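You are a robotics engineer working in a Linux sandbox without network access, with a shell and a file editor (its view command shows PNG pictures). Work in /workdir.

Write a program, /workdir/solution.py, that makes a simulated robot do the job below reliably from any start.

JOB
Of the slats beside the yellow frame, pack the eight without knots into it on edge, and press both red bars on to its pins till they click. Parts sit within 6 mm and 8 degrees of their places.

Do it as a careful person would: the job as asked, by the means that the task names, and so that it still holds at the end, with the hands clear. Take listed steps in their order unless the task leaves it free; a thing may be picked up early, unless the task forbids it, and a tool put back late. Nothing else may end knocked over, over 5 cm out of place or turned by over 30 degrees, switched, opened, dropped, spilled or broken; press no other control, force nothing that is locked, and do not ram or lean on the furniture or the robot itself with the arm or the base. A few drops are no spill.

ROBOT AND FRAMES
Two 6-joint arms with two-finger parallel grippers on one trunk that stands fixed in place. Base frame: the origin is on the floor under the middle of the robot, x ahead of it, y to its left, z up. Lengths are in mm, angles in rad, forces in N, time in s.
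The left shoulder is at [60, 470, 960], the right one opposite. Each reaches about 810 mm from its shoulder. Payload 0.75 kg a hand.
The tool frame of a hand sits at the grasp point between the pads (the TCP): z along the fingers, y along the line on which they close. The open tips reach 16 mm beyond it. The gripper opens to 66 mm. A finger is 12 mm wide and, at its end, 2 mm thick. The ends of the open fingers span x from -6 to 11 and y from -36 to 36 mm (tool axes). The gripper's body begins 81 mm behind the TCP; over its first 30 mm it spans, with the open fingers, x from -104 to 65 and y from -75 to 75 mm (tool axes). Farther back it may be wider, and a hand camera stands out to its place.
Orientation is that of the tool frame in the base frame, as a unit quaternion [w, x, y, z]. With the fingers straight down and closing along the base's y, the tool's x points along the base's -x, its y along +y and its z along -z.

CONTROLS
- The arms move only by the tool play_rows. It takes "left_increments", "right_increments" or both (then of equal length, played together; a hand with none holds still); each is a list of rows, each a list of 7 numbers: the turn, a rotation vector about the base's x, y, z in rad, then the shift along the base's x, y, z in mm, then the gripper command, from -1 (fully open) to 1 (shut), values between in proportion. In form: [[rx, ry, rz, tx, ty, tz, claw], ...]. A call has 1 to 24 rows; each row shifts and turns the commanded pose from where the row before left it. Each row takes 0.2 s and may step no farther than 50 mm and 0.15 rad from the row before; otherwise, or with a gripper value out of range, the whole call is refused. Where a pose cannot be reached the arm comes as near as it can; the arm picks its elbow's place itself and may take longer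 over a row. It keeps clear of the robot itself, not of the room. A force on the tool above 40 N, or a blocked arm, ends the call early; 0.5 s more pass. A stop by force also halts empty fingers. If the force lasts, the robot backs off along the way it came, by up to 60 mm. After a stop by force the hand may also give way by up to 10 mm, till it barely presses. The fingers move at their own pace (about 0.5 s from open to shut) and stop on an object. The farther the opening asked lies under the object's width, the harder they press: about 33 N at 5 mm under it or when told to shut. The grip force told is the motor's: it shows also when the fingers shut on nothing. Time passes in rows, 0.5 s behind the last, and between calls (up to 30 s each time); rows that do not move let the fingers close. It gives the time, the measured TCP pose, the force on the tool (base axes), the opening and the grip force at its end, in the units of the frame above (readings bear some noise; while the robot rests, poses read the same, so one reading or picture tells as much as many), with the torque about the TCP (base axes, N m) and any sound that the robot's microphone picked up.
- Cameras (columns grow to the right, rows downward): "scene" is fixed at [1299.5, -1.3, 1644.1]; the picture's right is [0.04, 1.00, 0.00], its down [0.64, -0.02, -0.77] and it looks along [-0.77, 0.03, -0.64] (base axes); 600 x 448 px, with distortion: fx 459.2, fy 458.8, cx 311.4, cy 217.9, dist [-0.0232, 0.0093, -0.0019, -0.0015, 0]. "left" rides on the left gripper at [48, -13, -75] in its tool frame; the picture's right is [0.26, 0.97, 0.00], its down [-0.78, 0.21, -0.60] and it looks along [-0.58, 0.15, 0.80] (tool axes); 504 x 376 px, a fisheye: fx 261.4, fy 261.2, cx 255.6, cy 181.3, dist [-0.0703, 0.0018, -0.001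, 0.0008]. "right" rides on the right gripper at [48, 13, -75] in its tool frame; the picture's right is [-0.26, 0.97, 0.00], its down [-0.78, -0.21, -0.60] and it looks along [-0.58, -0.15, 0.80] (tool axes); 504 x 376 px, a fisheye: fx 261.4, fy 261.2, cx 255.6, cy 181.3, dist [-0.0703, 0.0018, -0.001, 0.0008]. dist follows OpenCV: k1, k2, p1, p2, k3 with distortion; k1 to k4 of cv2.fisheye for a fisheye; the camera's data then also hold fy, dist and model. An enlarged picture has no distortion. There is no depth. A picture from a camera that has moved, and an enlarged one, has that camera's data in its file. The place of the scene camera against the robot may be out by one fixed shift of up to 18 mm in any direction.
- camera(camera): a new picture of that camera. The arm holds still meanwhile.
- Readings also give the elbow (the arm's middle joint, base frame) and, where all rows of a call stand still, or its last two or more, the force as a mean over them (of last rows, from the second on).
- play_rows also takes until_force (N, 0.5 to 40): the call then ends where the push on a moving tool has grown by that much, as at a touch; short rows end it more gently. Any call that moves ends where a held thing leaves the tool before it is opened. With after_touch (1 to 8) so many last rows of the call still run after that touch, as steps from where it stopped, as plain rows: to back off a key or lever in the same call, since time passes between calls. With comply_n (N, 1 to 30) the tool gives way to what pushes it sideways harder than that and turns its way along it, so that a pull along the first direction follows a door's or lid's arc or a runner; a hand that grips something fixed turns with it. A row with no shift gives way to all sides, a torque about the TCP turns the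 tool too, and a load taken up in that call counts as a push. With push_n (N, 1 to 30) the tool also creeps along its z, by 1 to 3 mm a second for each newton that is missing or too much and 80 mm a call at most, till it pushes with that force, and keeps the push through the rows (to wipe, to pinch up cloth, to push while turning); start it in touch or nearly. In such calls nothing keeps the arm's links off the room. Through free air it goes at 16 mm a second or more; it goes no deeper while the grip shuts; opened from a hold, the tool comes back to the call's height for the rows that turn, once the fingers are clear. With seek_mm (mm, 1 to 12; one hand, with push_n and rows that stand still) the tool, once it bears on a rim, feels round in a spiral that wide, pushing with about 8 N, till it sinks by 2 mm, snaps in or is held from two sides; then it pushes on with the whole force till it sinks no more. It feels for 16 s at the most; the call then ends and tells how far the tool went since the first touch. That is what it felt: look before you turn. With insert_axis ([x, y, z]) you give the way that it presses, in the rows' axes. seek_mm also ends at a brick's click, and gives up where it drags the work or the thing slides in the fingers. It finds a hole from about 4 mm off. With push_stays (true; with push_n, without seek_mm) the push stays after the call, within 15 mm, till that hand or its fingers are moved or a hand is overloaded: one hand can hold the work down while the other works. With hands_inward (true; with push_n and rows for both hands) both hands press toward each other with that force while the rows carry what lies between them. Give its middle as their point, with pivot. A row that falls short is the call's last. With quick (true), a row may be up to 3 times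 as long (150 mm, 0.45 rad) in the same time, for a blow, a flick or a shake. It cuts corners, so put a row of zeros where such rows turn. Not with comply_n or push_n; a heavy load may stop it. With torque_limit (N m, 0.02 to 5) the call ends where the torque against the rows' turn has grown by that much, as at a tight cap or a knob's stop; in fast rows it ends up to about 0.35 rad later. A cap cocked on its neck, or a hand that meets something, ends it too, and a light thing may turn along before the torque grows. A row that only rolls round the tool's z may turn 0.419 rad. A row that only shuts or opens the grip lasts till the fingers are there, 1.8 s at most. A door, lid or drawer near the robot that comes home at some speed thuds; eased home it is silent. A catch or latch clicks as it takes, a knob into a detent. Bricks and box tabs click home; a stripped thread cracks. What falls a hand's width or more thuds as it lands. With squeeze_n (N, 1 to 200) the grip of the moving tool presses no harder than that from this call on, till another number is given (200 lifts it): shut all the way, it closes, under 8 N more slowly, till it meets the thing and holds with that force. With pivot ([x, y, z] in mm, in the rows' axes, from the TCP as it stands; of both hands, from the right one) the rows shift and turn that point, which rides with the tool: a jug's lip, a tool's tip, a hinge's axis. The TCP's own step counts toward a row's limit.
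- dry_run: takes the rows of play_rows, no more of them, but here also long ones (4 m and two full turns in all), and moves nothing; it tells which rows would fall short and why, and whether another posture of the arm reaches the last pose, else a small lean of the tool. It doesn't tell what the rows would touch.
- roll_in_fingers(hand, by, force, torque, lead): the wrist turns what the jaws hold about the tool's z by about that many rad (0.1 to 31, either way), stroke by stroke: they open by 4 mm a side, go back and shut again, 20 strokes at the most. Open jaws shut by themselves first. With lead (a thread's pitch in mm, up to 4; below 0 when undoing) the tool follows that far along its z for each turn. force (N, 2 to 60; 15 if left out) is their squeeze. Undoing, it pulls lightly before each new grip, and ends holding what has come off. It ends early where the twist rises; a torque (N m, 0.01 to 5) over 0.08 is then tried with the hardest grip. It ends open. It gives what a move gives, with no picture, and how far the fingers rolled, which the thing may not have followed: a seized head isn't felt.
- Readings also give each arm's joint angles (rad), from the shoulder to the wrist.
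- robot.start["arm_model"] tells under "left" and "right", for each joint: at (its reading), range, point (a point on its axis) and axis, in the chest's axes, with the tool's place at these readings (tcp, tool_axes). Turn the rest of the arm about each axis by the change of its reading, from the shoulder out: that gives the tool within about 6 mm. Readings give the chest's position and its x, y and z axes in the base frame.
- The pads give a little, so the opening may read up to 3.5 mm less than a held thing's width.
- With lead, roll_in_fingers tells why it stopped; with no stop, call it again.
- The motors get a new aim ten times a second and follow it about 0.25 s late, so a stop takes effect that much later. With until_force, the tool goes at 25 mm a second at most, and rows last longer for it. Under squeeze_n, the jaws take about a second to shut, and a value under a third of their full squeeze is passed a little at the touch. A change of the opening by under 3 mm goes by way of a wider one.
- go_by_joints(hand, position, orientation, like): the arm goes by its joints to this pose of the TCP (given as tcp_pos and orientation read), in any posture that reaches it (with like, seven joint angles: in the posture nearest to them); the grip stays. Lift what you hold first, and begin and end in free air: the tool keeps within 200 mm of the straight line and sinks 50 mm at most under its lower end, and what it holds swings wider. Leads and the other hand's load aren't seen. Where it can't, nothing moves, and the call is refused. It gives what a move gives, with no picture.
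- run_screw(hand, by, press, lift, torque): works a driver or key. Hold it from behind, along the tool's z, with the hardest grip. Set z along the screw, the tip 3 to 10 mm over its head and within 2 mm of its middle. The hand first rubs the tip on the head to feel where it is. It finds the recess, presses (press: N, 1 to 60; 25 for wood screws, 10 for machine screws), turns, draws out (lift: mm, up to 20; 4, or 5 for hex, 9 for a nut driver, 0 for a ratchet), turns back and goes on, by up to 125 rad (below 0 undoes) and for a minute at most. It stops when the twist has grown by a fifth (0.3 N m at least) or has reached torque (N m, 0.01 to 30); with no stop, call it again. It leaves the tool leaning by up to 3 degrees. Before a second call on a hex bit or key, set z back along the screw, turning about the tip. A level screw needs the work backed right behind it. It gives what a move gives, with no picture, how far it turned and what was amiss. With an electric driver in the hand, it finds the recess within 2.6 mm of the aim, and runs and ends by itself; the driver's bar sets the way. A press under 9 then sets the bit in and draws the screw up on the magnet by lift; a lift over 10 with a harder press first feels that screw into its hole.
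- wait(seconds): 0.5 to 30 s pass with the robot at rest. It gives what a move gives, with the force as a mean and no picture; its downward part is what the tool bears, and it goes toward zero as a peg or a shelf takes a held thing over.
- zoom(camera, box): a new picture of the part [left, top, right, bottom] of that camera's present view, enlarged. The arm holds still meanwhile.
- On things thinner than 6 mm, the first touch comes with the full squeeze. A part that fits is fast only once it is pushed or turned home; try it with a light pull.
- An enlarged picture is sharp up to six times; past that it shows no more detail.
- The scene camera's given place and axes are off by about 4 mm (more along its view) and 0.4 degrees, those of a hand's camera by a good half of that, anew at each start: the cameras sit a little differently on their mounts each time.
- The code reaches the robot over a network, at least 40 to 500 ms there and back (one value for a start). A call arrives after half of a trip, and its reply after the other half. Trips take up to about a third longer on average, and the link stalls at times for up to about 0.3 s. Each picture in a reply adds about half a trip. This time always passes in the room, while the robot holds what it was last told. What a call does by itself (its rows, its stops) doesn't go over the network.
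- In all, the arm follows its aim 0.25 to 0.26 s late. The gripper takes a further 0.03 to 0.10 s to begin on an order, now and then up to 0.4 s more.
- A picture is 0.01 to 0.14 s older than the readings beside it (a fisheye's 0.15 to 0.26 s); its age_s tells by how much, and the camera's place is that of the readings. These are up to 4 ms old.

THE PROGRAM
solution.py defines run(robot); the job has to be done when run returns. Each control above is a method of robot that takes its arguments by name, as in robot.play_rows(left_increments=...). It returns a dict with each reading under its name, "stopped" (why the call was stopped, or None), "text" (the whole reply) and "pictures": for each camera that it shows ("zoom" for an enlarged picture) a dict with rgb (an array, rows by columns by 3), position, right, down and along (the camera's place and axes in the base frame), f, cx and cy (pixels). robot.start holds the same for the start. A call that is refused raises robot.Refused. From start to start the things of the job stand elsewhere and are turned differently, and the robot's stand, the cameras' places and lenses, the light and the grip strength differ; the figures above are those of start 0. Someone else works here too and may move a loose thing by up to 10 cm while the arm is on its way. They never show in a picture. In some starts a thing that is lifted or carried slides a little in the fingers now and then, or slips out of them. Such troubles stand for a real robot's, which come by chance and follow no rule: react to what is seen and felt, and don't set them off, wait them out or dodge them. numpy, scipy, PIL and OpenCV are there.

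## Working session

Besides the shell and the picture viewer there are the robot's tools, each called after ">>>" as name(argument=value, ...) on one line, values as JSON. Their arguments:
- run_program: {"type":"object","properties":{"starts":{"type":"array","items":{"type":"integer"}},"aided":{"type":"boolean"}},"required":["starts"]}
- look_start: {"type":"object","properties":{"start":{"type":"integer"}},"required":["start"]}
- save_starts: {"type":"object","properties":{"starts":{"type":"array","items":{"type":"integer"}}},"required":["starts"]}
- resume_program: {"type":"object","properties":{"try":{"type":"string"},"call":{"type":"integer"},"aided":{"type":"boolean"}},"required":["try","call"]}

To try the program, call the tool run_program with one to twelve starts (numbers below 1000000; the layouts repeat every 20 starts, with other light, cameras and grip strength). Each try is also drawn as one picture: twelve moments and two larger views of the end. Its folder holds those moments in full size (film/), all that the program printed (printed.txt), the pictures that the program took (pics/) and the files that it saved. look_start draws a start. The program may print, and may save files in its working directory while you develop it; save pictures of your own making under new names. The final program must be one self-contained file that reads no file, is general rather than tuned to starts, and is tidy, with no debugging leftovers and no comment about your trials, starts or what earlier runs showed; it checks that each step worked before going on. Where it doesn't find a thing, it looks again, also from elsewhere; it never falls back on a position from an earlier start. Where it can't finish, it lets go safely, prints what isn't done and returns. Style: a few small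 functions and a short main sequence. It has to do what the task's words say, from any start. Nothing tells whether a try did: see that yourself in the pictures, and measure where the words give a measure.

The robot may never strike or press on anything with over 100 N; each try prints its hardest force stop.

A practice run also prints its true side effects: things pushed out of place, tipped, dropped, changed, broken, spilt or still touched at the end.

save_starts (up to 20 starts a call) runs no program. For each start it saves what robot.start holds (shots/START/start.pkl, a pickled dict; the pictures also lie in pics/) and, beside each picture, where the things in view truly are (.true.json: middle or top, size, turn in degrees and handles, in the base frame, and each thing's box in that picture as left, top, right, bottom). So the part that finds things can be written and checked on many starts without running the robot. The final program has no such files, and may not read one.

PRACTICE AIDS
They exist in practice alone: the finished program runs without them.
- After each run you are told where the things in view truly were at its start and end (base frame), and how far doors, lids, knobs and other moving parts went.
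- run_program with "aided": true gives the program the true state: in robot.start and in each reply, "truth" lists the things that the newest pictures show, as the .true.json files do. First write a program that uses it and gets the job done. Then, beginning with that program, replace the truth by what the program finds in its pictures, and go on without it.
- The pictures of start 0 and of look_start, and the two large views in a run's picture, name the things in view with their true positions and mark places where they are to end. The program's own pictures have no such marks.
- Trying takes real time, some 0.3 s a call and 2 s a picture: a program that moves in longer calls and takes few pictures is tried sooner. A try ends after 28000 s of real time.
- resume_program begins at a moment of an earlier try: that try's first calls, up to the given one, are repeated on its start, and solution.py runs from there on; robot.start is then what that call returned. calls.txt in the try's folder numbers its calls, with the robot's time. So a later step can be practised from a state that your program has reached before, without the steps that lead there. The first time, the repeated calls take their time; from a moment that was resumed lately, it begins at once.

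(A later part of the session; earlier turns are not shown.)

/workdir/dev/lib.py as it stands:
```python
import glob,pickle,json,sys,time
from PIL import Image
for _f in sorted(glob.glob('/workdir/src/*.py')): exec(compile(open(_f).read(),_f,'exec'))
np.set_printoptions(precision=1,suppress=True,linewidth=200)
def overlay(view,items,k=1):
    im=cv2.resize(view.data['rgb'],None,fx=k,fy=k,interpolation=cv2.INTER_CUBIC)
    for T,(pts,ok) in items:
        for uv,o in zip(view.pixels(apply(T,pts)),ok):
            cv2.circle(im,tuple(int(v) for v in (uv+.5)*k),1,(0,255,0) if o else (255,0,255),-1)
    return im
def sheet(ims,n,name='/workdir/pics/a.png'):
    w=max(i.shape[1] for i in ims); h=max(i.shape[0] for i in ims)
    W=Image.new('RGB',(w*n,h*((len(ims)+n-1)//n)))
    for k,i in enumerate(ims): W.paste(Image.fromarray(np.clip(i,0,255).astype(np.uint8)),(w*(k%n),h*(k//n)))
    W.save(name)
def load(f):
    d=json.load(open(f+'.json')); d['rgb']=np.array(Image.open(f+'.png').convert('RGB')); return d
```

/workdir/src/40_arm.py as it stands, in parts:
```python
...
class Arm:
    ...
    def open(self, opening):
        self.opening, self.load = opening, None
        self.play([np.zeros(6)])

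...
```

```bash
cd /workdir && cat src/30_vision.py src/40_arm.py
```

```text
# ---------------------------------------------------------------- pictures

CONTRAST = np.array([[0.15, 0.15, 0.15], [0.6, 0, -0.6], [0.35, -0.7, 0.35]]).T


class View:
    """A picture with its camera's data."""

    def __init__(self, picture):
        self.data, self.rgb = picture, picture["rgb"].astype(np.float32)
        axes = np.array([picture["right"], picture["down"], picture["along"]], float).T
        self.pose = pose(picture["position"], Rotation.from_matrix(axes).as_matrix())

    def pixels(self, points):
        """Where points, given in the camera's frame, show."""
        d, k = self.data, self.data.get("dist")
        if d.get("model") == "fisheye":
            r = norm(points[..., :2], axis=-1, keepdims=True) + 1e-9
            t = np.arctan2(r, points[..., 2:])
            xy = points[..., :2] / r * t * np.polyval([*k[::-1], 1], t * t)
        else:
            xy = points[..., :2] / np.maximum(points[..., 2:], 1)
            if k is not None:
                q = np.minimum((xy * xy).sum(-1, keepdims=True), 2)
                xy = xy * (1 + k[0] * q + k[1] * q * q + 2 * (xy @ [k[3], k[2]])[..., None]) + q * [k[3], k[2]]
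        return xy * [d["f"], d.get("fy", d["f"])] + [d["cx"], d["cy"]]

    def project(self, points):
        return self.pixels(apply(inv(self.pose), points))

    def colours(self, uv):
        uv = uv.astype(np.float32)
        return cv2.remap(self.rgb, uv[..., 0], uv[..., 1], cv2.INTER_LINEAR)

    def shows(self, uv, margin=0):
        return ((uv > margin) & (uv < np.array(self.rgb.shape[1::-1]) - 1 - margin)).all(-1)


def match_outline(view, solid, T, reach, hidden_by):
    """Looks for the outline of a solid, expected at T in the camera's frame, up to reach pixels to both sides.

    Gives the outline's points that are in sight, the picture's normals there and the edge found for each (or nan).
    """
    eye = inv(T)[:3, 3]
    points, along, normal = solid.outline(eye)
    uv = view.pixels(apply(T, points))
    keep = view.shows(uv, 4)
    for other, place in hidden_by:
        keep &= ~other.hit(apply(inv(place), eye), apply(inv(place), points + normal), 1)
    points, along, normal, uv = points[keep], along[keep], normal[keep], uv[keep]
    if not len(points):
        return points, uv, uv
    tangent = view.pixels(apply(T, points + along)) - uv
    tangent /= norm(tangent, axis=1, keepdims=True) + 1e-9
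    across = tangent[:, ::-1] * [1, -1]
    across *= np.sign(((view.pixels(apply(T, points + normal)) - uv) * across).sum(1, keepdims=True))
    steps = np.arange(-reach - 3, reach + 3.1, 0.5)
    line = uv[:, None] + steps[:, None] * across[:, None]
    rgb = sum(view.colours(line + s * tangent[:, None]) for s in (-1.5, 0, 1.5)) / 3
    slope = norm((rgb[:, 8:-4] - rgb[:, 4:-8]) @ CONTRAST, axis=-1)
    inside, outside = solid.colour(rgb[:, :-12]), solid.colour(rgb[:, 12:])
    peak = (slope >= np.roll(slope, 1, 1)) & (slope >= np.roll(slope, -1, 1))
    valid = (rgb[:, 12:].max(-1) > 8) & peak
    score = valid * np.minimum(slope, 40) * inside * (1 - 0.6 * outside) * np.exp(-0.5 * (steps[6:-6] / reach) ** 2)
    row, best = np.arange(len(uv)), score[:, 1:-1].argmax(1) + 1
    a, b, c = (slope[row, best + i] for i in (-1, 0, 1))
    offset = steps[6:-6][best] + 0.25 * np.clip((c - a) / (2 * b - a - c + 1e-6), -1, 1)
    offset[score[row, best] < 2] = np.nan
    clear = view.colours(uv[None] - 2 * across[None])[0].max(-1) > 60
    keep = clear | np.isfinite(offset)
    return points[keep], across[keep], (uv + offset[:, None] * across)[keep]


def fit(sights, covariance, reach):
    """Finds the unknowns x (expected: zero) that lay the outlines of solids on the edges in pictures.

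    A sight is (view, solid, place, hidden_by): place(x) is the solid's pose in the camera's frame, hidden_by lists
    (solid, pose in the first one's frame). Gives x, its covariance and, for each sight, the outline's points in
    sight and which of them lie on an edge.
    """
    x, prior = np.zeros(len(covariance)), inv(covariance)
    probes = np.diag(np.sqrt(np.diag(covariance))) * 0.01
    for reach in np.geomspace(reach, 2.5, int(3 + 2.5 * np.log(reach / 2.5))):
        rows, found = [], []
        for view, solid, place, hidden_by in sights:
            points, across, edge = match_outline(view, solid, place(x), reach, hidden_by)
            errors = [((edge - view.pixels(apply(place(x + p), points))) * across).sum(1) for p in (0, *probes)]
            rows.append(np.c_[errors[0], (errors[0] - errors[1:]).T / np.diag(probes)])
            found.append((points, np.abs(errors[0]) < 1.3))
        rows = np.vstack(rows)
        rows = rows[np.isfinite(rows[:, 0])]
        error, jacobian, dx = rows[:, 0], rows[:, 1:], 0 * x
        for _ in range(6):
            weight = 1 / (1 + ((error - jacobian @ dx) / (reach / 5)) ** 2) / (1 + reach / 2) ** 2
            information = jacobian.T @ (jacobian * weight[:, None]) + prior
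            dx = np.linalg.solve(information, jacobian.T @ (weight * error) - prior @ x)
        x = x + dx
    return x, inv(information), found


def support(found):
    return found[1].sum() / max(len(found[1]), 30)


def locate(view, solid, T, covariance, reach, hidden_by=()):
    """The pose of a solid near T in a picture of the scene camera, and the share of its outline that was found."""
    others = [(other, inv(T) @ place) for other, place in hidden_by]
    x, _, found = fit([(view, solid, lambda x: inv(view.pose) @ nudged(T, x), others)], covariance, reach)
    return nudged(T, x), support(found[0])


# ---------------------------------------------------------------- top views

def top_view(views, origin, shape, cell):
    """The level plane through origin, with x down the rows and y along them, each cell from the view that centres it."""
    grid = origin + cell * np.dstack([*np.indices(shape), np.zeros(shape)])
    image, nearest = np.zeros((*shape, 3), np.float32), np.full(shape, np.inf)
    for view in views:
        uv = view.project(grid)
        off = np.where(view.shows(uv), norm(uv / view.rgb.shape[1::-1] - 0.5, axis=-1), np.inf)
        image[off < nearest] = view.colours(uv)[off < nearest]
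        nearest = np.minimum(off, nearest)
    return image


def rectangles(image, colour, length, width):
    """Yields (score, row, column, angle) for places where a rectangle of this colour and size (cells) has edges."""
    height, across = image.shape[:2]
    side = int(np.hypot(height, across))
    layers = np.dstack([cv2.GaussianBlur(image, (0, 0), 0.7) @ CONTRAST, colour(image)]).astype(np.float32)
    best, angles = np.zeros((height, across), np.float32), np.zeros((height, across))
    for angle in np.arange(-90, 90, 1.5):
        turn = cv2.getRotationMatrix2D((across / 2, height / 2), -angle, 1)
        turn[:, 2] += (side - across) / 2, (side - height) / 2
        turned = cv2.warpAffine(layers, turn, (side, side))
        along, over = (np.minimum(sum(np.abs(cv2.Sobel(turned[..., i], -1, *d, scale=0.25)) for i in range(3)), 25)
                       for d in ((1, 0), (0, 1)))
        sides, ends = cv2.blur(along, (2, length)), cv2.blur(over, (width, 2))
        edges = np.abs(np.roll(sides, width // 2, 1) * np.roll(sides, -(width // 2), 1)) ** 0.5 \
            + np.abs(np.roll(ends, length // 2, 0) * np.roll(ends, -(length // 2), 0)) ** 0.5
        inner = (width - 6, length - 6)
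        score = (edges - 3 * cv2.blur(along, inner)) * np.clip(cv2.blur(turned[..., 3], inner) * 2.5 - 1.5, 0, 1)
        score = cv2.warpAffine(score, turn, (across, height), flags=cv2.WARP_INVERSE_MAP | cv2.INTER_LINEAR)
        angles[score > best] = np.radians(angle)
        best = np.maximum(best, score)
    while best.max() > 5:
        row, column = np.unravel_index(best.argmax(), best.shape)
        yield best[row, column], row, column, angles[row, column]
        box = cv2.boxPoints(((float(column), float(row)), (1.6 * width, 1.6 * length), -np.degrees(angles[row, column])))
        cv2.fillConvexPoly(best, box.astype(np.int32), 0)


def knottiness(view, T):
    """How much darker than the wood around it the darkest spot on a slat's upper face is."""
    grid = np.dstack([*np.meshgrid(np.arange(-104, 105), np.arange(-19, 20)), np.full((39, 209), 7.5)])
    rgb = view.colours(view.project(apply(T, grid)))
    usable = (yellow(rgb) < 0.5) & (rgb[..., 0] > 1.15 * rgb[..., 2])
    green = cv2.blur(rgb[..., 1], (7, 7))
    around = cv2.morphologyEx(green, cv2.MORPH_CLOSE, np.ones((1, 41)))
    return ((1 - green / (around + 1)) * cv2.erode(usable.astype(np.uint8), np.ones((7, 7)))).max()


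def find_frame(view, table):
    """The frame's rough pose in a whole picture of the scene camera: where its outline has yellow inside only."""
    origin, cell = np.array([150, -500, table + 10]), 4
    mask = yellow(top_view([view], origin, (150, 250), cell))
    row, column = np.unravel_index(cv2.blur(mask, (45, 55)).argmax(), mask.shape)
    centre = origin + [cell * row, cell * column, -10]
    shifts = np.dstack([*np.meshgrid(*[np.arange(-60, 61, 4)] * 2), np.zeros((31, 31))]).reshape(-1, 1, 3)
    guesses = []
    for angle in np.radians(np.arange(-90, 90, 4)):
        T = pose(centre, rz(angle))
        points, _, normal = (part[::3] for part in FRAME.outline(apply(inv(T), view.pose[:3, 3])))
        inner, outer = (yellow(view.colours(view.project(apply(T, points + s * normal) + shifts))) for s in (-3, 4))
        score = (inner - outer).mean(1)
        guesses.append((score.max(), angle, *shifts[score.argmax(), 0]))
    _, angle, *shift = max(guesses)
    return pose(centre + shift, rz(angle))



# ---------------------------------------------------------------- an arm

DOWN = np.diag([-1.0, 1, -1])
LIMITS = np.array([[-2.9, -1.75, 0.48, -2.4, 0.2, -3.02], [2.9, 1.2, 2.9, 2.4, 2.17, 3.02]])
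SLACK = np.array([0.0015, 0.004, 0.005, 0.005, 0.006, 0.005])
HAND_CORNERS = hand_shape(66).corners


class Arm:
    """An arm with six joints. It knows how far its joints trail their aims and how wrong their readings are.

    Its errors are six offsets of the joints, six of the shoulder's pose and six of the camera's pose on the hand.
    """

    def __init__(self, robot, hand):
        self.robot, self.hand, self.side = robot, hand, 1 if hand == "left" else -1
        model = robot.start["arm_model"][hand]
        shoulder, elbow, wrist = np.array(model["point"])[[1, 3, 5]]
        self.shoulder = pose(shoulder + robot.start["chest position"])
        self.links = norm([elbow - shoulder, wrist - elbow, model["tcp"] - wrist], axis=1)
        self.bend = np.arccos((elbow - shoulder)[2] / self.links[0]) * np.sign((elbow - shoulder)[0]) - model["at"][1]
        self.read(robot.start)
        self.mount = inv(self.shoulder @ self.forward(self.q)) @ View(robot.start["pictures"][hand]).pose
        self.errors = np.zeros(18)
        self.doubt = block_diag(spread(0.025, 0.025), spread(0.007, 12), spread(0.005, 2.5))
        self.lags = np.array([[3.5, 19, 14.6, 4, 3.9, 2.7], [-3.5, 3.2, 0.4, -3, -2.9, -6.3]]) / 1000
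        self.aim, self.rising, self.opening, self.load = None, np.zeros(6, bool), 66, None

    def forward(self, q):
        """The tool's pose in the shoulder's frame."""
        waist, forearm = rz(-self.side * q[0]), ry(q[1] + q[2])
        axes = waist @ forearm @ rz(-self.side * q[3]) @ ry(q[4]) @ rz(-self.side * q[5])
        wrist = waist @ (self.links[0] * ry(q[1] + self.bend)[:, 2] + self.links[1] * forearm[:, 2])
        return pose(wrist + self.links[2] * axes[:, 2], axes)

    def inverse(self, T):
        """The joints for poses in the shoulder's frame; out of reach, the arm is all but stretched toward them."""
        upper, lower, tool = self.links
        x, y, z = np.moveaxis(T[..., :3, 3] - tool * T[..., :3, 2], -1, 0)
        elbow = np.arccos(np.clip((x * x + y * y + z * z - upper ** 2 - lower ** 2) / (2 * upper * lower), -1, 0.97))
        waist = np.arctan2(y, x)
        lift = np.arctan2(np.hypot(x, y), z) - np.arctan2(lower * np.sin(elbow), upper + lower * np.cos(elbow))
        forearm = Rotation.from_euler("ZY", np.stack([waist, lift + elbow], -1).reshape(-1, 2)).as_matrix()
        wrist = forearm.reshape(*x.shape, 3, 3).swapaxes(-1, -2) @ T[..., :3, :3]
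        twist, roll = np.arctan2(wrist[..., 1, 2], wrist[..., 0, 2]), np.arctan2(wrist[..., 2, 1], -wrist[..., 2, 0])
        return np.stack([-self.side * waist, lift - self.bend, elbow + self.bend, -self.side * twist,
                         np.arccos(np.clip(wrist[..., 2, 2], -1, 1)), -self.side * roll], -1)

    def read(self, reply):
        """Takes in the readings; the coarse joint angles are refined by the finer position of the tool."""
        q = np.delete(reply[self.hand + "_joint angles"], 2)
        tip = self.forward(q)[:3, 3]
        levers = np.array([self.forward(q + step)[:3, 3] - tip for step in 1e-4 * np.eye(6)]).T / 1e-4
        self.q = q + np.linalg.pinv(levers) @ (reply[self.hand + "_tcp_pos"] - self.shoulder[:3, 3] - tip)
        self.width, self.reply = reply[self.hand + "_grip_width"], reply

    def place(self, trial={}):
        """Where the tool truly is."""
        errors = self.errors + trial.get(self, 0)
        return nudged(self.shoulder, errors[6:12]) @ self.forward(self.q + errors[:6])

    def camera(self, trial={}):
        return self.place(trial) @ nudged(self.mount, (self.errors + trial.get(self, 0))[12:])

    def correct(self, step):
        self.errors = self.errors + step

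    def drift(self):
        return block_diag(spread(0.002, 0.003), spread(0, 0.7), spread(0, 0))

    def joints_for(self, T):
        return self.inverse(inv(nudged(self.shoulder, self.errors[6:12])) @ np.asarray(T)) - self.errors[:6]

    def strain(self, T):
        """How awkward poses are for the arm: about 0 when they are easy, 1 at a limit, and far more beyond it."""
        q = self.joints_for(T)
        margin = np.minimum(q - LIMITS[0], LIMITS[1] - q)
        return (np.exp(-np.maximum(margin, 0) / [0.2, 0.2, 0.2, 0.2, 0.2, 0.05]) + 100 * (margin < 0)).sum(-1)

    def play(self, rows, **options):
        """Plays rows of turn and shift, and gives the reason why they were stopped, if they were."""
        for first in range(0, len(rows), 24):
            some = [[*map(float, row), 1 - self.opening / 33] for row in rows[first:first + 24]]
            self.read(self.robot.play_rows(**{self.hand + "_increments": some}, **options))
            if self.reply["stopped"]:
                self.aim = None
                return self.reply["stopped"]

    def take_aim(self):
        """Sends the arm to where it is, so that its commanded pose is known."""
        q, T = self.q, self.shoulder @ self.forward(self.q)
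        turn = np.roll(Rotation.from_matrix(T[:3, :3]).as_quat(), 1)
        self.read(self.robot.go_by_joints(hand=self.hand, position=T[:3, 3].tolist(), orientation=turn.tolist(),
                                          like=np.insert(q, 2, 0).tolist()))
        if self.reply["stopped"]:
            raise Trouble(f"the {self.hand} arm was stopped: {self.reply['stopped']}")
        self.aim = q

    def follow(self, path):
        """Goes through these joint angles, aiming beyond them by what each joint trails."""
        if self.aim is None:
            self.take_aim()
        rows, at = [], self.q
        for q in path:
            moves = np.abs(q - at) > 0.0005
            self.rising, at = np.where(moves, q > at, self.rising), np.where(moves, q, at)
            lag = np.where(self.rising, self.lags[1], self.lags[0])
            lag[1] += np.sin(q[1] + self.bend) * (0.0047 if self.rising[1] else 0.0247)
            aim = np.where(moves, q - lag, self.aim)
            step = step_between(self.forward(self.aim), self.forward(aim))
            parts = int(max(norm(step[:3]) / 0.145, norm(step[3:]) / 48)) + 1
            rows += [step / parts] * parts
            self.aim = aim
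        stopped = self.play(rows + [np.zeros(6)])
        if self.load and self.width < 6:
            raise Trouble(f"a part slipped out of the {self.hand} hand")
        if stopped:
            raise Trouble(f"the {self.hand} arm was stopped: {stopped}")

    def line(self, A, B, pace):
        """The joints along the straight way from pose A to pose B, at about pace mm a row."""
        step = step_between(A, B)
        return self.joints_for([nudged(A, share * step) for share in eased(norm(step * [200, 200, 200, 1, 1, 1]) / pace)])

    def move(self, T, pace=8):
        if self.strain(T) > 100:
            raise Trouble(f"the {self.hand} arm does not reach")
        self.follow(self.line(self.place(), T, pace))

    def learn(self, goal, start):
        """Adjusts the lags of the joints that have made a longer move through free air."""
        far = np.abs(goal - start) > 0.015
        self.lags[self.rising.astype(int), range(6)] += 0.3 * far * np.clip(self.q - goal, -0.006, 0.006)

    def settle(self, T, slack=1.0):
        """Moves to a pose in free air, and corrects the joints that have stuck short of it."""
        start, goal, beyond = self.q, self.joints_for(T), 0
        self.move(T)
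        self.learn(goal, start)
        for _ in range(4):
            miss = goal - self.q
            wrong = np.abs(miss) > slack * SLACK
            if not wrong.any():
                break
            beyond = wrong * ((miss > 0) == self.rising) * (beyond + 0.7 * miss)
            self.follow([np.where(wrong, goal + beyond, self.q)])

    def raised(self, T, level):
        """T, lifted if need be so that neither the hand nor its load is below this level."""
        corners = [HAND_CORNERS] + ([apply(self.load.pose, self.load.solid.corners)] if self.load else [])
        return shifted(T, [0, 0, max(0, level - apply(T, np.vstack(corners))[:, 2].min())])

    def travel(self, T, level):
        """Goes straight up to the level, across by the joints without sinking below it, and straight down to T."""
        if self.strain(T) > 100:
            raise Trouble(f"the {self.hand} arm does not reach")
        A, B = self.raised(self.place(), level), self.raised(T, level)
        start, goal = self.joints_for([A, B])
        shares = eased(max(norm((goal - start)[:3]) / 0.055, norm((goal - start)[3:]) / 0.09))
        base = nudged(self.shoulder, self.errors[6:12])
        across = [base @ self.forward(start + share * (goal - start) + self.errors[:6]) for share in shares]
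        self.follow([*self.line(self.place(), A, 20), *self.joints_for([self.raised(P, level) for P in across]),
                     *self.line(B, T, 20)])
        self.learn(self.joints_for(T), start)

    def press(self, force):
        """Presses straight down with this force, and tells whether something clicked."""
        self.play([np.zeros(6)] * 8, push_n=force, insert_axis=[0, 0, -1])
        self.aim = None
        return "snap" in self.reply["text"] or "click" in self.reply["text"]

    def withdraw(self):
        """Draws the hand back and up, wherever it is aimed."""
        self.play([np.r_[0, 0, 0, [0, 0, 7] - 3 * self.place()[:3, 2]]] * 7)
        self.aim = None

    def open(self, opening):
        self.opening, self.load = opening, None
        self.play([np.zeros(6)])

    def shut(self, width):
        self.opening = 0
        self.play([np.zeros(6)] * 2)
        if not width - 5 < self.width < width + 2:
            raise Trouble(f"the {self.hand} hand shut to {self.width:.0f} mm, not {width:.0f}")

    def take(self, part, grip):
        """Shuts the fingers on a part; grip is the tool's pose in the part's frame."""
        self.shut(span(part.solid, grip))
        self.load, part.holder, part.pose = part, self, inv(grip)
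        part.doubt = spread([0.01, 0.03, 0.01], [2, 0.5, 2])


def eased(count):
    """Shares from 0 to 1 for a move of about so many rows that starts and ends gently."""
    t = np.linspace(0, 1, int(count) + 2 + (count > 1))[1:]
    return t * t * (3 - 2 * t)
```

```bash
cd /workdir && cat src/50_bench.py src/60_plan.py
```

```text
# ---------------------------------------------------------------- what is where

class Bench:
    """The arms and the parts, all in the frame of the scene camera's data."""

    def __init__(self, robot):
        self.robot, self.arms = robot, [Arm(robot, "left"), Arm(robot, "right")]
        self.scene = View(robot.start["pictures"]["scene"])
        self.frame, self.table = None, 800
        self.loose, self.packed, self.clipped = [], [], []

    @property
    def level(self):
        """The height above which things are carried."""
        return self.table + PIN_TOP + 18

    def zoom(self, points):
        uv, size = self.scene.project(points), self.scene.rgb.shape[1::-1]
        box = np.clip([uv.min(0) - 8, uv.max(0) + 8], 0, size).astype(int)
        return View(self.robot.zoom(camera="scene", box=box.ravel().tolist())["pictures"]["zoom"])

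    def park(self, arm):
        arm.travel(pose([330, arm.side * 400, self.table + 230], DOWN), self.level)

    def find_frame(self):
        """Finds the frame anew, and with it the height of the table."""
        rough = find_frame(View(self.robot.camera(camera="scene")["pictures"]["scene"]), self.table)
        inside = [(part.solid, rough @ part.pose) for part in self.packed + self.clipped]
        view = self.zoom(apply(rough, 1.2 * FRAME.corners))
        doubt = spread([0.005, 0.005, 0.1], [20, 20, 1 if self.frame else 20])
        T, share = locate(view, FRAME, rough, doubt, 14, inside)
        if share < 0.5:
            raise Trouble("the frame is not found")
        self.frame = self.frame or Part(FRAME, T, None)
        self.frame.pose, self.frame.doubt, self.table = T, spread(0.003, 1), T[2, 3]

    def survey(self):
        """Finds the frame and the slats and bars that lie on the table."""
        for arm in self.arms:
            self.park(arm)
        self.find_frame()
        centre = self.frame.pose[:3, 3] * [1, 0, 1]
        views = [self.zoom(centre + [[x, y + dy, 15] for x in (-260, 180) for dy in (-150, 150)])
                 for y in range(-650, 651, 260)]
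        origin = centre + [-300, -800, 15]
        image = top_view(views, origin, (280, 800), 2)
        self.loose = []
        for solid in SLAT, BAR:
            for score, row, column, angle in rectangles(image, solid.colour, *(solid.size[:2] // 2).astype(int)):
                T = pose(origin + [2 * row, 2 * column, -solid.size[2] / 2], rz(angle))
                view = min(views, key=lambda view: norm(view.project(T[:3, 3]) / view.rgb.shape[1::-1] - 0.5))
                T, share = locate(view, solid, T, spread([0.002, 0.002, 0.05], [5, 5, 1]), 6, [(FRAME, self.frame.pose)])
                part = Part(solid, T, spread([0.003, 0.003, 0.01], 1))
                part.knotty = solid is SLAT and knottiness(view, T) > 0.23
                free = all(clearance(solid, T, one.solid, one.place()) > -3 for one in [self.frame, *self.loose])
                if free and (share > 0.6 or part.knotty and score > 28):
                    self.loose.append(part)

    def look(self, arms, parts, reach=16):
        """Corrects the parts' poses and the arms' errors from the arms' cameras and an enlarged scene picture."""
        eyes = [(View(self.robot.camera(camera=arm.hand)["pictures"][arm.hand]), arm) for arm in arms]
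        eyes.append((self.zoom(np.vstack([apply(part.place(), part.solid.corners) for part in parts])), None))
        unknowns = list(dict.fromkeys([*parts, *arms, *(part.holder for part in parts if part.holder)]))
        cuts = np.cumsum([len(thing.doubt) for thing in unknowns])[:-1]

        def sight(view, arm, part):
            def place(x):
                trial = dict(zip(unknowns, np.split(x, cuts)))
                return inv(arm.camera(trial) if arm else view.pose) @ part.place(trial)
            others = {self.frame, *self.packed, *self.clipped, *parts} - {part}
            shapes = [(one.solid, one) for one in others] + [(hand_shape(round(one.width), one is arm), one)
                                                             for one in self.arms]
            return view, part.solid, place, [(solid, inv(part.place()) @ one.place()) for solid, one in shapes]

        sights = [sight(view, arm, part) for part in parts for view, arm in eyes]
        doubt = block_diag(*(thing.doubt + thing.drift() for thing in unknowns))
        for widen in (1, 2.5):
            x, covariance, found = fit(sights, doubt * widen ** 2, reach * widen)
            if min(map(support, found[::len(eyes)])) > 0.45:
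                break
        else:
            raise Trouble("a part is not where it was expected")
        for thing, index in zip(unknowns, np.split(np.arange(len(x)), cuts)):
            thing.correct(x[index])
            thing.doubt = covariance[np.ix_(index, index)]

    def calibrate(self, arm):
        """Looks at the frame with the hand turned in different ways, which shows the arm's errors."""
        way = self.frame.pose[:3, 3] - arm.shoulder[:3, 3]
        heading = rz(np.arctan2(way[1], way[0]))
        for back, lean, roll, reach in (170, 0.1, 0, 50), (130, 0.5, 1.3, 25), (60, 0.6, 2.5, 25):
            axes = heading @ ry(-lean) @ rz(-arm.side * roll) @ DOWN
            spots = [pose(self.frame.pose[:3, 3] + heading @ [-back - more, 0, 125], axes) for more in range(0, 300, 20)]
            arm.travel(next(T for T in spots if arm.strain(T) < 1), self.level)
            self.look([arm], [self.frame], reach)
        self.park(arm)


# ---------------------------------------------------------------- choosing grips and poses

FACE, EDGE, HALF_TURN = rx(np.pi), rx(np.pi / 2), pose(axes=rz(np.pi))
LEANS = np.radians(np.arange(0, 46, 5))
EDGE_DEPTH = 13


def back(distance):
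    return pose([0, 0, -distance])


def grip(solid, side, along, depth, lean, roll=0):
    """The tool's pose in a part's frame: the tips go depth deep from this side, and the hand leans toward -x."""
    tip = [along, 0, depth - np.abs(side[:, 2]) @ solid.size / 2 - 6 * np.sin(lean)]
    return pose(axes=side) @ pose(tip, ry(lean) @ rz(roll)) @ back(16)


def middle_grips(solid):
    """(cost, grip) for the grips with which a part goes into its place."""
    side, depth = (EDGE, EDGE_DEPTH) if solid is SLAT else (FACE, 12.5)
    return [(0.6 * lean, grip(solid, side, 5 * np.sin(lean), depth, lean)) for lean in LEANS]


def end_grips(solid, other):
    """(cost, grip) for grips across the width near either end, which leave room for a second hand's grip.

    The third item turns the other grip so that it leans toward the other end.
    """
    options = []
    for share, lean, roll in itertools.product((0.5, 0.66, 0.8), LEANS[::3], (0, np.pi)):
        G = grip(solid, FACE, -share * solid.size[0] / 2, 12.5, lean, roll)
        room = clearance(hand_shape(solid.size[1] + 12), G, hand_shape(span(solid, other) + 20), HALF_TURN @ other)
        if room > 10 and not (roll and lean > 0.3):
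            options.append((0.4 * lean + 0.3 * share + 0.1 * roll + 4 / room, G))
    return options


def span(solid, G):
    """How wide a part is between the fingers."""
    return np.abs(G[:3, 1]) @ solid.size


def rate(arm, places, grips):
    """The least cost of holding a part at each of these places, also lifted off them, and the index of that grip."""
    tools = np.asarray(places)[..., None, :, :] @ [G for _, G in grips]
    costs = [cost for cost, _ in grips] + arm.strain(tools) + 0.3 * arm.strain(shifted(tools, [0, 0, 60]))
    return costs.min(-1), costs.argmin(-1)


def plan_pick(bench, arm, part, grips):
    """The cost of the best way to pick a part up; the part's pose, turned end for end if need be; and the grip."""
    hand = hand_shape(part.solid.size[1] + 9)
    options = []
    for T, (cost, G) in itertools.product((part.pose, part.pose @ HALF_TURN), grips):
        room = min(clearance(hand, T @ G, solid, bench.frame.pose) for solid in (FRAME, PINS))
        options.append((rate(arm, T, [(cost, G)])[0] + 0.3 * max(0, 8 - room), T, G))
    return min(options, key=lambda option: option[0])


def plan_meeting(bench, giver, taker, G):
    """The cost and the pose of the giver's load that suit both arms best, low over the table."""
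    part = giver.load
    grips = {giver: inv(part.pose), taker: G}
    corners = np.vstack([part.solid.corners, *(apply(T, HAND_CORNERS[::2]) for T in grips.values())])
    random = np.random.default_rng(0)
    turns, spots = Rotation.random(4000, random), random.uniform([0, -150], [60, 150], (4000, 2))
    for width in (0.2, 0.1, 0.04, 0):
        axes = turns.as_matrix()
        height = -(axes[:, 2] @ corners.T).min(1)
        places = pose(np.c_[spots + [bench.row, 0], bench.level + height], axes)
        costs = 0.005 * height + sum(arm.strain(places @ T) + 0.3 * arm.strain(places @ T @ back(70))
                                     for arm, T in grips.items())
        best = np.repeat(np.argsort(costs)[:20], 75)
        turns = Rotation.from_rotvec(random.normal(0, width, (len(best), 3))) * turns[best]
        spots = np.clip(spots[best] + random.normal(0, 150 * width, (len(best), 2)), [0, -150], [60, 150])
    return costs.min(), places[costs.argmin()]


def slot(side, face, height=0, tilt=0):
    """A slat's pose in the frame, standing against a face at this y, with its top tilted to the given side."""
    axes = rx(np.pi / 2 - side * tilt)
    return pose([0, face, BED + height] + axes @ [0, 25, -side * 7.5], axes)


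def seat(side, x, height=0):
    """A bar's pose in the frame, with its -x end to the given side."""
    return pose([x, 0, POST_TOP + 8 + height], rz(-side * np.pi / 2))


def plan_frame(bench, arm):
    """Where the frame should stand so that the arm reaches all places in it; as near as may be to where it is."""
    steps = np.array(list(itertools.product(np.arange(-0.2, 0.21, 0.1), range(0, -81, -20), range(0, 141, 20))))
    places = pose(bench.frame.pose[:3, 3] + steps[:, [1, 2, 2]] * [1, arm.side, 0],
                  [rz(turn) @ bench.frame.pose[:3, :3] for turn in steps[:, 0]])
    costs = 0.004 * norm(steps * [150, 1, 1], axis=1) + 0.7 * (np.abs(steps).max(1) > 1e-6)
    costs += rate(arm, places @ slot(arm.side, -arm.side * GAP / 2), middle_grips(SLAT))[0]
    costs += rate(arm, places @ seat(arm.side, PIN_X), middle_grips(BAR))[0]
    for index in np.argsort(costs):
        T = places[index]
        if np.abs(steps[index]).max() < 1e-6:
            return None
        if T[0, 3] > bench.row - 15 and all(clearance(FRAME, T, part.solid, part.pose) > 15 for part in bench.loose):
            return T
```

```bash
cd /workdir && cat src/70_steps.py dev/hooks.py dev/fake.py
```

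```text
# ---------------------------------------------------------------- the steps

def pick(bench, arm, part, grips):
    """Picks a part up from the table with the best of these grips."""
    _, part.pose, G = plan_pick(bench, arm, part, grips)
    arm.opening = span(part.solid, G) + 9
    arm.travel(shifted(part.pose @ G, [0, 0, 70]), bench.level)
    bench.look([arm], [part])
    arm.move(shifted(part.pose @ G, [0, 0, 34]))
    bench.look([arm], [part], 8)
    arm.settle(shifted(part.pose @ G, [0, 0, 18]))
    arm.move(part.pose @ G, 5)
    arm.take(part, G)
    bench.loose.remove(part)
    arm.move(shifted(arm.place(), [0, 0, 30]))


def hand_over(bench, giver, taker, G):
    """Passes the giver's load to the taker, who grips it from the other end."""
    part = giver.load
    held, plans = inv(part.pose), []
    held = HALF_TURN @ held if held[0, 3] < 0 else held
    for turn in (np.eye(3), rx(np.pi))[:1 + (span(part.solid, G) < 20)]:
        part.pose = inv(pose(axes=turn) @ held)
        plans.append((*plan_meeting(bench, giver, taker, G), part.pose))
    _, T, part.pose = min(plans, key=lambda plan: plan[0])
    giver.travel(T @ inv(part.pose), bench.level)
    taker.opening = min(66, span(part.solid, G) + 20)
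    taker.travel(part.place() @ G @ back(70), bench.level)
    bench.look([taker, giver], [part])
    taker.settle(part.place() @ G @ back(22), 2)
    bench.look([taker], [part], 8)
    taker.settle(part.place() @ G)
    taker.take(part, G)
    giver.open(min(66, giver.width + 16))
    giver.move(giver.place() @ back(70))
    bench.park(giver)


def fetch(bench, part, place):
    """Brings a part into the placer's hand, gripped so that it reaches this place in the frame."""
    placer, helper = bench.placer, bench.helper
    grips = middle_grips(part.solid)
    relay = grip(part.solid, FACE, -0.3 * part.solid.size[0], 12.5, 0.6)

    def last_grip():
        return grips[rate(placer, bench.frame.pose @ place, grips)[1]][1]

    if not part.holder:
        ways = [(0, helper, end_grips(part.solid, last_grip())), (1, placer, end_grips(part.solid, relay))]
        ways += [(0, placer, [(0, last_grip())])] * (part.solid is BAR)
        _, arm, options = min(ways, key=lambda way: way[0] + plan_pick(bench, way[1], part, way[2])[0])
        pick(bench, arm, part, options)
    if part.holder is placer and abs(inv(part.pose)[0, 3]) > 30:
        hand_over(bench, placer, helper, relay)
    if part.holder is helper:
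        if not bench.packed:
            draw_frame_near(bench)
        hand_over(bench, helper, placer, last_grip())


def draw_frame_near(bench):
    """Draws the empty frame by its nearest post, if the placer would not reach all places in it."""
    arm, frame = bench.placer, bench.frame
    goal = plan_frame(bench, arm)
    if goal is None:
        return
    bench.park(bench.helper)
    post = block(19.4, 15.8, 2 * POST_TOP, yellow)
    grips = [(0.6 * lean, pose([-PIN_X, arm.side * 70, 0]) @ grip(post, FACE, 0, 30, lean)) for lean in LEANS]
    G = grips[rate(arm, frame.pose, grips)[1]][1]
    arm.opening = 36
    arm.travel(shifted(frame.pose @ G, [0, 0, 60]), bench.level)
    bench.look([arm], [frame])
    arm.settle(frame.pose @ G, 2)
    arm.shut(post.size[1])
    arm.move(goal @ G, 4)
    arm.open(36)
    arm.move(shifted(arm.place(), [0, 0, 60]))
    bench.park(arm)
    bench.find_frame()


def pack(bench, slat):
    """Stands a slat in the frame against those that are there."""
    arm, frame, side = bench.placer, bench.frame, bench.placer.side
    face = side * (15 * len(bench.packed) - GAP / 2)
    fetch(bench, slat, slot(side, face))
    last = len(bench.packed) == 7
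    gap, tilt = (2.3, 0) if last else (7, 0.05)

    def tool(gap, height):
        return frame.pose @ slot(side, face + side * gap, height, tilt) @ inv(slat.pose)

    arm.travel(tool(gap, 76), bench.level)
    bench.look([arm], [slat, frame])
    tips = apply(inv(slat.pose), [[-6, 0, 16], [6, 0, 16]])
    height = 27 - tips[:, 1].min() if bench.packed else 3
    if last:
        arm.settle(tool(gap, 58))
        bench.look([arm], [slat, frame], 6)
        arm.settle(tool(gap, 56), 0.7)
        arm.move(tool(gap, height), 4)
    else:
        arm.settle(tool(gap, 60), 2)
        arm.move(tool(gap, height + 14))
        bench.look([arm], [slat, frame], 6)
        arm.settle(tool(4, height))
        arm.move(tool(-3, height), 3)
    arm.open(24)
    slat.holder, slat.pose, slat.doubt = frame, slot(side, face), spread(0.02, 2)
    arm.move(shifted(arm.place(), [0, 0, 45]))
    arm.open(66)
    bench.look([arm], [slat, frame], 10)
    bench.packed.append(slat)
    bench.park(arm)


def clip(bench, bar):
    """Sets a bar on the far pins, or else on the near ones, and presses it till it clicks."""
    arm, frame, side = bench.placer, bench.frame, bench.placer.side
    x = -PIN_X if bench.clipped else PIN_X
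    fetch(bench, bar, seat(side, x))

    def tool(height):
        return frame.pose @ seat(side, x, height) @ inv(bar.pose)

    arm.travel(tool(34), bench.level)
    bench.look([arm], [bar, frame])
    arm.settle(tool(19))
    bench.look([arm], [bar, frame], 6)
    arm.settle(tool(17), 0.7)
    arm.move(tool(4), 3)
    if not any(arm.press(force) for force in (10, 16, 22)):
        raise Trouble("a bar does not click")
    arm.open(40)
    bar.holder, bar.pose = frame, seat(side, x)
    bench.clipped.append(bar)
    arm.withdraw()
    bench.look([arm], [bar, frame], 10)
    bench.park(arm)


def next_part(bench):
    """The part that is in a hand, or else the slat nearest to the frame, or else a bar."""
    held = [arm.load for arm in bench.arms if arm.load]
    solid = SLAT if len(bench.packed) < 8 else BAR
    wanted = held or [part for part in bench.loose if part.solid is solid and not part.knotty]
    if not wanted:
        raise Trouble(f"no more {'slats without knots' if solid is SLAT else 'bars'} are found")
    return min(wanted, key=lambda part: abs(part.pose[1, 3] - bench.frame.pose[1, 3] - 30 * bench.placer.side))


def recover(bench):
    """Clears the hands away and looks everything over."""
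    for arm in sorted(bench.arms, key=lambda arm: bool(arm.load)):
        if not arm.load or arm.width < 6:
            arm.open(min(66, max(arm.width + 10, 30)))
        arm.withdraw()
    bench.survey()


def run(robot):
    bench = Bench(robot)
    bench.survey()
    bench.row = np.median([part.pose[0, 3] for part in bench.loose])
    bench.helper, bench.placer = sorted(bench.arms, key=lambda arm: arm.side * bench.frame.pose[1, 3])
    for arm in bench.arms:
        bench.calibrate(arm)
    troubles = 0
    while len(bench.clipped) < 2 and troubles < 4:
        try:
            part = next_part(bench)
            (pack if part.solid is SLAT else clip)(bench, part)
        except Trouble as trouble:
            print(trouble)
            troubles += 1
            recover(bench)


# ================================================================ dev hooks
import pickle, sys, traceback, base64, zlib
from PIL import Image
np.set_printoptions(precision=1, suppress=True, linewidth=250)
_log = open('log.txt', 'w', buffering=1)
class _D: calls = 0; clock = 0; truth = None; n = 0; bench = None; fits = None; keep = []
def L(*a): print(f'{_D.calls:4d} {_D.clock:6.1f}', *a, file=_log)
class _Proxy:
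    def __init__(s, r): s._r = r; s.start = r.start; s.Refused = r.Refused
    def __getattr__(s, k):
        f = getattr(s._r, k)
        def g(**kw):
            r = f(**kw); _D.calls += 1; _D.clock = r.get('clock', _D.clock)
            if r.get('truth'): _D.truth = r['truth']
            extra = [l for l in r['text'].split('\n') if not l.startswith(('clock', 'left', 'right', 'chest'))]
            if k not in ('camera', 'zoom') and (r['stopped'] or extra): L('REPLY', k, r['stopped'], extra)
            return r
        return g
_fit = fit
def fit(sights, cov, reach):
    out = _fit(sights, cov, reach); _D.fits = (sights, out, [s[2](0 * out[0]) for s in sights], [s[2](out[0]) for s in sights]); return out
def _name(p): return 'slat' if p.solid is SLAT else 'bar' if p.solid is BAR else 'frame'
def _st(s): return np.r_[np.degrees(s[:3]), s[3:]]
_look = Bench.look
def look(self, arms, parts, *a, **k):
    before = [p.pose for p in parts]; who = sys._getframe(1).f_code.co_name
    try: return _look(self, arms, parts, *a, **k)
    finally:
        sights, (x, C, found), pre, post = _D.fits; _D.n += 1; ims = {}
        for s, f, T in zip(sights, found, post):
            im = ims.setdefault(id(s[0]), cv2.resize(s[0].data['rgb'], None, fx=1, fy=1).copy())
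            for uv, ok in zip(s[0].pixels(apply(T, f[0])), f[1]):
                u, v = np.round(uv).astype(int)
                if 0 <= v < im.shape[0] and 0 <= u < im.shape[1]: im[v, u] = (0, 255, 0) if ok else (255, 0, 255)
        W = Image.new('RGB', (sum(i.shape[1] for i in ims.values()), max(i.shape[0] for i in ims.values()))); o = 0
        for i in ims.values(): W.paste(Image.fromarray(i), (o, 0)); o += i.shape[1]
        W.save(f'look{_D.n:03d}.jpg', quality=92)
        L(f'look{_D.n:03d}', who, arms[0].hand[0] if arms else '', ' '.join(f'{support(f):.2f}/{len(f[1])}' for f in found),
          'cam', _st(step_between(inv(pre[0]), inv(post[0]))), *[f'{_name(p)}{_st(step_between(b, p.pose))}' for p, b in zip(parts, before)])
        if who in ('pack', 'clip') and len(parts) > 1:
            rel = inv(self.frame.pose) @ parts[0].place(); want = slot(1, 0) if parts[0].solid is SLAT else seat(self.placer.side, 0)
            L('     in frame', rel[:3, 3], _st(step_between(want, rel))[:3])
            if _D.truth and any('frame' in t['name'] for t in _D.truth):
                f = [t for t in _D.truth if 'frame' in t['name']][0]; F = pose(np.array(f['centre']) - [0, 0, 40], rz(np.radians(f['yaw'] % 180 - 90)))
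                near = [(apply(inv(F), t['centre']), t) for t in _D.truth if t is not f]
                L('     truth', *[f"{c}{(t.get('yaw', 0) - f['yaw']) % 180 - 90:.0f}/{t.get('tilt')}" for c, t in sorted(near, key=lambda n: n[0][1] * self.placer.side) if abs(c[1]) < 75 and abs(c[0]) < 100])
Bench.look = look
_settle = Arm.settle
def settle(self, T, *a, **k):
    c = _D.calls; _settle(self, T, *a, **k); L('  settle', self.hand[0], _D.calls - c, _st(step_between(T, self.place())))
Arm.settle = settle
_move = Arm.move
def move(self, T, *a, **k):
    _move(self, T, *a, **k)
    if sys._getframe(1).f_code.co_name != 'settle': L('  move', self.hand[0], _st(step_between(T, self.place())), 'F', np.array(self.reply[self.hand + '_contact_force']), 'w', self.width)
Arm.move = move
_shut = Arm.shut
def shut(self, *a, **k):
    T = self.place()
    try: _shut(self, *a, **k)
    finally: L('  shut', self.hand[0], self.width, self.reply[self.hand + '_grasp_force'], _st(step_between(T, self.place())))
Arm.shut = shut
_open = Arm.open
def _opened(self, *a, **k):
    T = self.place(); _open(self, *a, **k); L('  open', self.hand[0], self.width, _st(step_between(T, self.place())))
Arm.open = _opened
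class _P(pickle.Pickler):
    def persistent_id(s, o):
        for k in ('SLAT', 'BAR', 'FRAME'):
            if o is globals()[k]: return k
        if isinstance(o, _Proxy): return 'robot'
    def reducer_override(s, o):
        return NotImplemented
def _dump(b):
    def enc(o, seen):
        if isinstance(o, (Arm, Part, Bench)):
            if id(o) not in seen: seen[id(o)] = None; seen[id(o)] = (type(o).__name__, {k: enc(v, seen) for k, v in vars(o).items() if k not in ('robot', 'scene', 'reply')})
            return ('ref', id(o))
        if isinstance(o, Solid): return ('solid', [k for k in ('SLAT', 'BAR', 'FRAME') if globals()[k] is o][0])
        if isinstance(o, list): return ('list', [enc(v, seen) for v in o])
        return ('val', o)
    seen = {}; root = enc(b, seen)
    pickle.dump((root, seen, {k: (v if k != 'rgb' else v * 0) for k, v in b.scene.data.items()}), open(f'state_{_D.calls}.pkl', 'wb'))
def _restore(blob, robot):
    root, seen, scene = pickle.loads(zlib.decompress(base64.b64decode(blob)))
    objs = {k: object.__new__(globals()[c]) for k, (c, _) in seen.items()}
    def dec(e): return objs[e[1]] if e[0] == 'ref' else globals()[e[1]] if e[0] == 'solid' else [dec(v) for v in e[1]] if e[0] == 'list' else e[1]
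    for k, (_, d) in seen.items(): vars(objs[k]).update({n: dec(v) for n, v in d.items()}); objs[k].robot = robot
    b = dec(root); b.scene = View(scene); return b
def _step(name):
    f = globals()[name]
    def g(bench, *a, **k):
        _D.bench = bench
        if name in CHECKPOINTS: _dump(bench)
        L('==', name, len(bench.packed), *[x.hand for x in a if isinstance(x, Arm)])
        try: return f(bench, *a, **k)
        except Trouble as t:
            if not hasattr(t, 'told'):
                t.told = 1; L('TROUBLE', name, t); r = bench.robot.camera(camera='scene'); Image.fromarray(r['pictures']['scene']['rgb']).save(f'trouble{_D.calls}.jpg')
                L('   truth', *[f"{x['name'][:3]}{x['centre']}/{x.get('yaw')}/{x.get('tilt')}" for x in r.get('truth') or [] if 'slat' in x['name'] or 'bar' in x['name']])
            raise
    globals()[name] = g
CHECKPOINTS = ('pack', 'clip')
for _n in ('pick', 'hand_over', 'pack', 'clip', 'draw_frame_near'): _step(_n)
_survey = Bench.survey
def survey(self):
    _survey(self); L('survey', [sum(p.solid is o and p.knotty == k for p in self.loose) for o, k in ((SLAT, 0), (SLAT, 1), (BAR, 0))], self.frame.pose[:3, 3], round(np.degrees(heading(self.frame.pose)), 1))
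Bench.survey = survey
_run = run
def run(robot):
    try: (main if 'main' in globals() else _run)(_Proxy(robot))
    except Exception: L(traceback.format_exc()); print(traceback.format_exc()[-300:])
# kinematic dry run of the plan on the true layouts; reports clearances and strains
exec(open('dev/lib.py').read())
class Fake:
    def __init__(s,start): s.start=start; s.r=dict(start); s.T={}; s.t=0; s.min={}; s.bench=None; s.tag=''
    def note(s,k,v):
        if v<s.min.get(k,(1e9,))[0]: s.min[k]=(round(float(v),2),s.tag)
    def put(s,h,T):
        a=[x for x in s.bench.arms if x.hand==h][0]; s.T[h]=T; q=a.inverse(inv(a.shoulder)@T)
        s.r[h+'_tcp_pos']=T[:3,3]; s.r[h+'_joint angles']=np.insert(q,2,0); s.r['stopped']=None
        s.note('q4',q[4]); s.note('q5',3.05-abs(q[5])); s.note('q2',q[2])
        return a
    def go_by_joints(s,hand,position,orientation,like):
        s.put(hand,pose(position,Rotation.from_quat(np.roll(orientation,-1)).as_matrix())); return s.r
    def play_rows(s,**k):
        (key,rows),=k.items(); h=key.split('_')[0]; s.t+=.7+.2*len(rows); b=s.bench
        for i,r in enumerate(rows):
            assert norm(r[:3])<=.15 and norm(r[3:6])<=50
            a=s.put(h,nudged(s.T[h],np.array(r[:6]))); T=s.T[h]
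            if i%2 or b.frame is None: continue
            o=[x for x in b.arms if x is not a][0]; H=hand_shape(round(a.width)); O=hand_shape(round(o.width))
            if norm(o.place()[:3,3]-T[:3,3])<400:
                s.note('hh',clearance(H,T,O,o.place()))
                if o.load and o.load.holder is o and s.tag.endswith('travel'): s.note('hl',clearance(H,T,o.load.solid,o.load.place()))
                if a.load and a.load.holder is a and s.tag.endswith('travel'): s.note('hl',clearance(O,o.place(),a.load.solid,T@a.load.pose))
            if T[2,3]<950 and not s.tag.startswith('draw'): s.note('hf',min(clearance(H,T,x,b.frame.pose) for x in(FRAME,PINS)))
            s.note('z',apply(T,HAND_CORNERS)[:,2].min()-800)
        g=rows[-1][6]
        if g<1: s.r[h+'_grip_width']=33*(1-g)
        return s.r
def tagged(f):
    def g(self,*a,**k):
        fr=sys._getframe(1); n=fr.f_code.co_name
        if n!='g' and n!='settle': robot.tag=f'{n}{len(robot.bench.packed)}.{f.__name__}'
        if f.__name__!='shut': robot.note('strain',-self.strain(a[0]))
        else: robot.r[self.hand+'_grip_width']=a[0]
        return f(self,*a,**k)
    return g
for n in('move','settle','travel','shut'): setattr(Arm,n,tagged(getattr(Arm,n)))
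Arm.press=lambda *a:True
Bench.look=lambda *a,**k:None
_init=Bench.__init__
def init(self,robot):
    _init(self,robot); robot.bench=self
    for a in self.arms: a.lags*=0
Bench.__init__=init
def survey(b):
    if b.frame: raise SystemExit('resurvey')
    for a in b.arms: b.park(a)
    for t in tr:
        T=pose(t['centre'],rz(np.radians(t.get('yaw',0))))
        if 'frame' in t['name']: b.frame=Part(FRAME,pose(np.array(t['centre'])-[0,0,40],rz(np.radians(t['yaw']%180-90))),None)
        if 'clean' in t['name']: b.loose.append(Part(SLAT,T,None))
        if 'knotty' in t['name']: b.loose.append(Part(SLAT,T,None)); b.loose[-1].knotty=True
        if 'keeper' in t['name']: b.loose.append(Part(BAR,T,None))
Bench.survey=survey
_pf=plan_frame
def plan_frame(b,a):
    T=_pf(b,a); b.goal=T
    if T is not None: info.append(('drag',(T-b.frame.pose)[:2,3].round(),round(np.degrees(heading(T)-heading(b.frame.pose)))))
    return T
def ff(b): b.frame.pose=b.goal
Bench.find_frame=ff
_take=Arm.take
def take(a,p,G):
    info.append(f"{a.hand[0]}{'e' if span(p.solid,G)<20 else ''}{abs(G[0,3]+16*G[0,2]):.0f}/{np.degrees(np.arcsin(abs(G[0,2]))):.0f}{'f' if G[0,0]<0 else ''}"); _take(a,p,G)
Arm.take=take
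for s in map(int,sys.argv[1:]):
    start=pickle.load(open(f'shots/{s}/start.pkl','rb')); tr=json.load(open(glob.glob(f'shots/{s}/pics/*scene.true.json')[0]))
    tr=tr if isinstance(tr,list) else tr['things']
    robot=Fake(start); info=[]; t0=time.time()
    try: run(robot)
    except (Trouble,SystemExit,ValueError) as e: print('FAIL',repr(e),robot.tag)
    print(s,round(robot.t),round(time.time()-t0),robot.min); print('   ',*info)
```

```bash
cd /workdir && cat dev/lib.py && python dev/fake.py 16 && python - <<'E'
import json,glob
for s in range(20):
    tr=json.load(open(glob.glob(f'shots/{s}/pics/*scene.true.json')[0]))
    tr=tr if isinstance(tr,list) else tr['things']
    f=[t for t in tr if 'frame' in t['name']][0]
    b=[t for t in tr if 'keeper' in t['name']]
    print(s,f['centre'],f['yaw'],[(t['centre'],t.get('yaw')) for t in b])
E
nproc
```

```text
import glob,pickle,json,sys,time
from PIL import Image
for _f in sorted(glob.glob('/workdir/src/*.py')): exec(compile(open(_f).read(),_f,'exec'))
np.set_printoptions(precision=1,suppress=True,linewidth=200)
def overlay(view,items,k=1):
    im=cv2.resize(view.data['rgb'],None,fx=k,fy=k,interpolation=cv2.INTER_CUBIC)
    for T,(pts,ok) in items:
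        for uv,o in zip(view.pixels(apply(T,pts)),ok):
            cv2.circle(im,tuple(int(v) for v in (uv+.5)*k),1,(0,255,0) if o else (255,0,255),-1)
    return im
def sheet(ims,n,name='/workdir/pics/a.png'):
    w=max(i.shape[1] for i in ims); h=max(i.shape[0] for i in ims)
    W=Image.new('RGB',(w*n,h*((len(ims)+n-1)//n)))
    for k,i in enumerate(ims): W.paste(Image.fromarray(np.clip(i,0,255).astype(np.uint8)),(w*(k%n),h*(k//n)))
    W.save(name)
def load(f):
    d=json.load(open(f+'.json')); d['rgb']=np.array(Image.open(f+'.png').convert('RGB')); return d
the right arm does not reach
FAIL SystemExit('resurvey') pick8.travel
16 937 24 {'strain': (-101.76, 'pick8.travel'), 'q4': (0.58, 'calibrate0.travel'), 'q5': (0.27, 'hand_over6.travel'), 'q2': (0.81, 'hand_over4.travel'), 'z': (1.9, 'pick6.move'), 'hf': (19.75, 'calibrate0.travel'), 'hh': (30.93, 'hand_over6.settle'), 'hl': (39.04, 'hand_over3.travel')}
    r55/0 l66/34 ('drag', array([-40., -80.]), -6) re2/25 r55/0 l66/34 re2/20 l88/15 re1/15 r55/0 l66/34 re1/15 r55/0 l66/34 re1/10 l88/0 re0/5 l73/0 re0/0 l73/0 re0/0 r2/30
0 [504.0, 97.0, 840.0] -95.0 [([454.0, 647.0, 808.0], -18.0), ([518.0, -496.0, 808.0], 10.0)]
1 [460.0, 77.0, 840.0] -89.0 [([453.0, 623.0, 808.0], 171.0), ([365.0, -473.0, 808.0], -163.0)]
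2 [446.0, 91.0, 840.0] -91.0 [([391.0, 636.0, 808.0], -179.0), ([416.0, -518.0, 808.0], -4.0)]
3 [514.0, 32.0, 840.0] -92.0 [([570.0, 573.0, 808.0], -2.0), ([489.0, -562.0, 808.0], -64.0)]
4 [359.0, 75.0, 840.0] -91.0 [([388.0, 658.0, 808.0], -28.0), ([334.0, -490.0, 808.0], 84.0)]
5 [529.0, 79.0, 840.0] -87.0 [([470.0, 647.0, 808.0], -19.0), ([550.0, -509.0, 808.0], -123.0)]
6 [545.0, 90.0, 840.0] -100.0 [([489.0, 645.0, 808.0], 0.0), ([470.0, -475.0, 808.0], 24.0)]
7 [525.0, 101.0, 840.0] -90.0 [([470.0, 654.0, 808.0], -14.0), ([497.0, -496.0, 808.0], -26.0)]
8 [387.0, 82.0, 840.0] -92.0 [([361.0, 662.0, 808.0], 180.0), ([369.0, -504.0, 808.0], -1.0)]
9 [462.0, 82.0, 840.0] -93.0 [([422.0, 641.0, 808.0], 161.0), ([433.0, -495.0, 808.0], 42.0)]
10 [610.0, 93.0, 840.0] -94.0 [([595.0, 659.0, 808.0], -20.0), ([510.0, -468.0, 808.0], -165.0)]
11 [558.0, -13.0, 840.0] -90.0 [([506.0, 541.0, 808.0], -7.0), ([510.0, -601.0, 808.0], 66.0)]
12 [458.0, -12.0, 840.0] 91.0 [([459.0, 555.0, 808.0], -18.0), ([336.0, -609.0, 808.0], -58.0)]
13 [543.0, 0.0, 840.0] -89.0 [([461.0, 572.0, 808.0], 21.0), ([499.0, -558.0, 808.0], 164.0)]
14 [553.0, 90.0, 840.0] -92.0 [([458.0, 650.0, 808.0], -13.0), ([501.0, -518.0, 808.0], 147.0)]
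15 [447.0, 38.0, 840.0] -88.0 [([451.0, 611.0, 808.0], 8.0), ([434.0, -546.0, 808.0], 28.0)]
16 [546.0, -60.0, 840.0] -96.0 [([501.0, 490.0, 808.0], 2.0), ([500.0, -627.0, 808.0], 50.0)]
17 [514.0, 26.0, 840.0] 88.0 [([362.0, 584.0, 808.0], -14.0), ([375.0, -549.0, 808.0], -139.0)]
18 [448.0, 99.0, 840.0] -89.0 [([517.0, 681.0, 808.0], -171.0), ([404.0, -534.0, 808.0], 25.0)]
19 [517.0, 90.0, 840.0] -91.0 [([526.0, 644.0, 808.0], -169.0), ([524.0, -469.0, 808.0], -30.0)]
2
```

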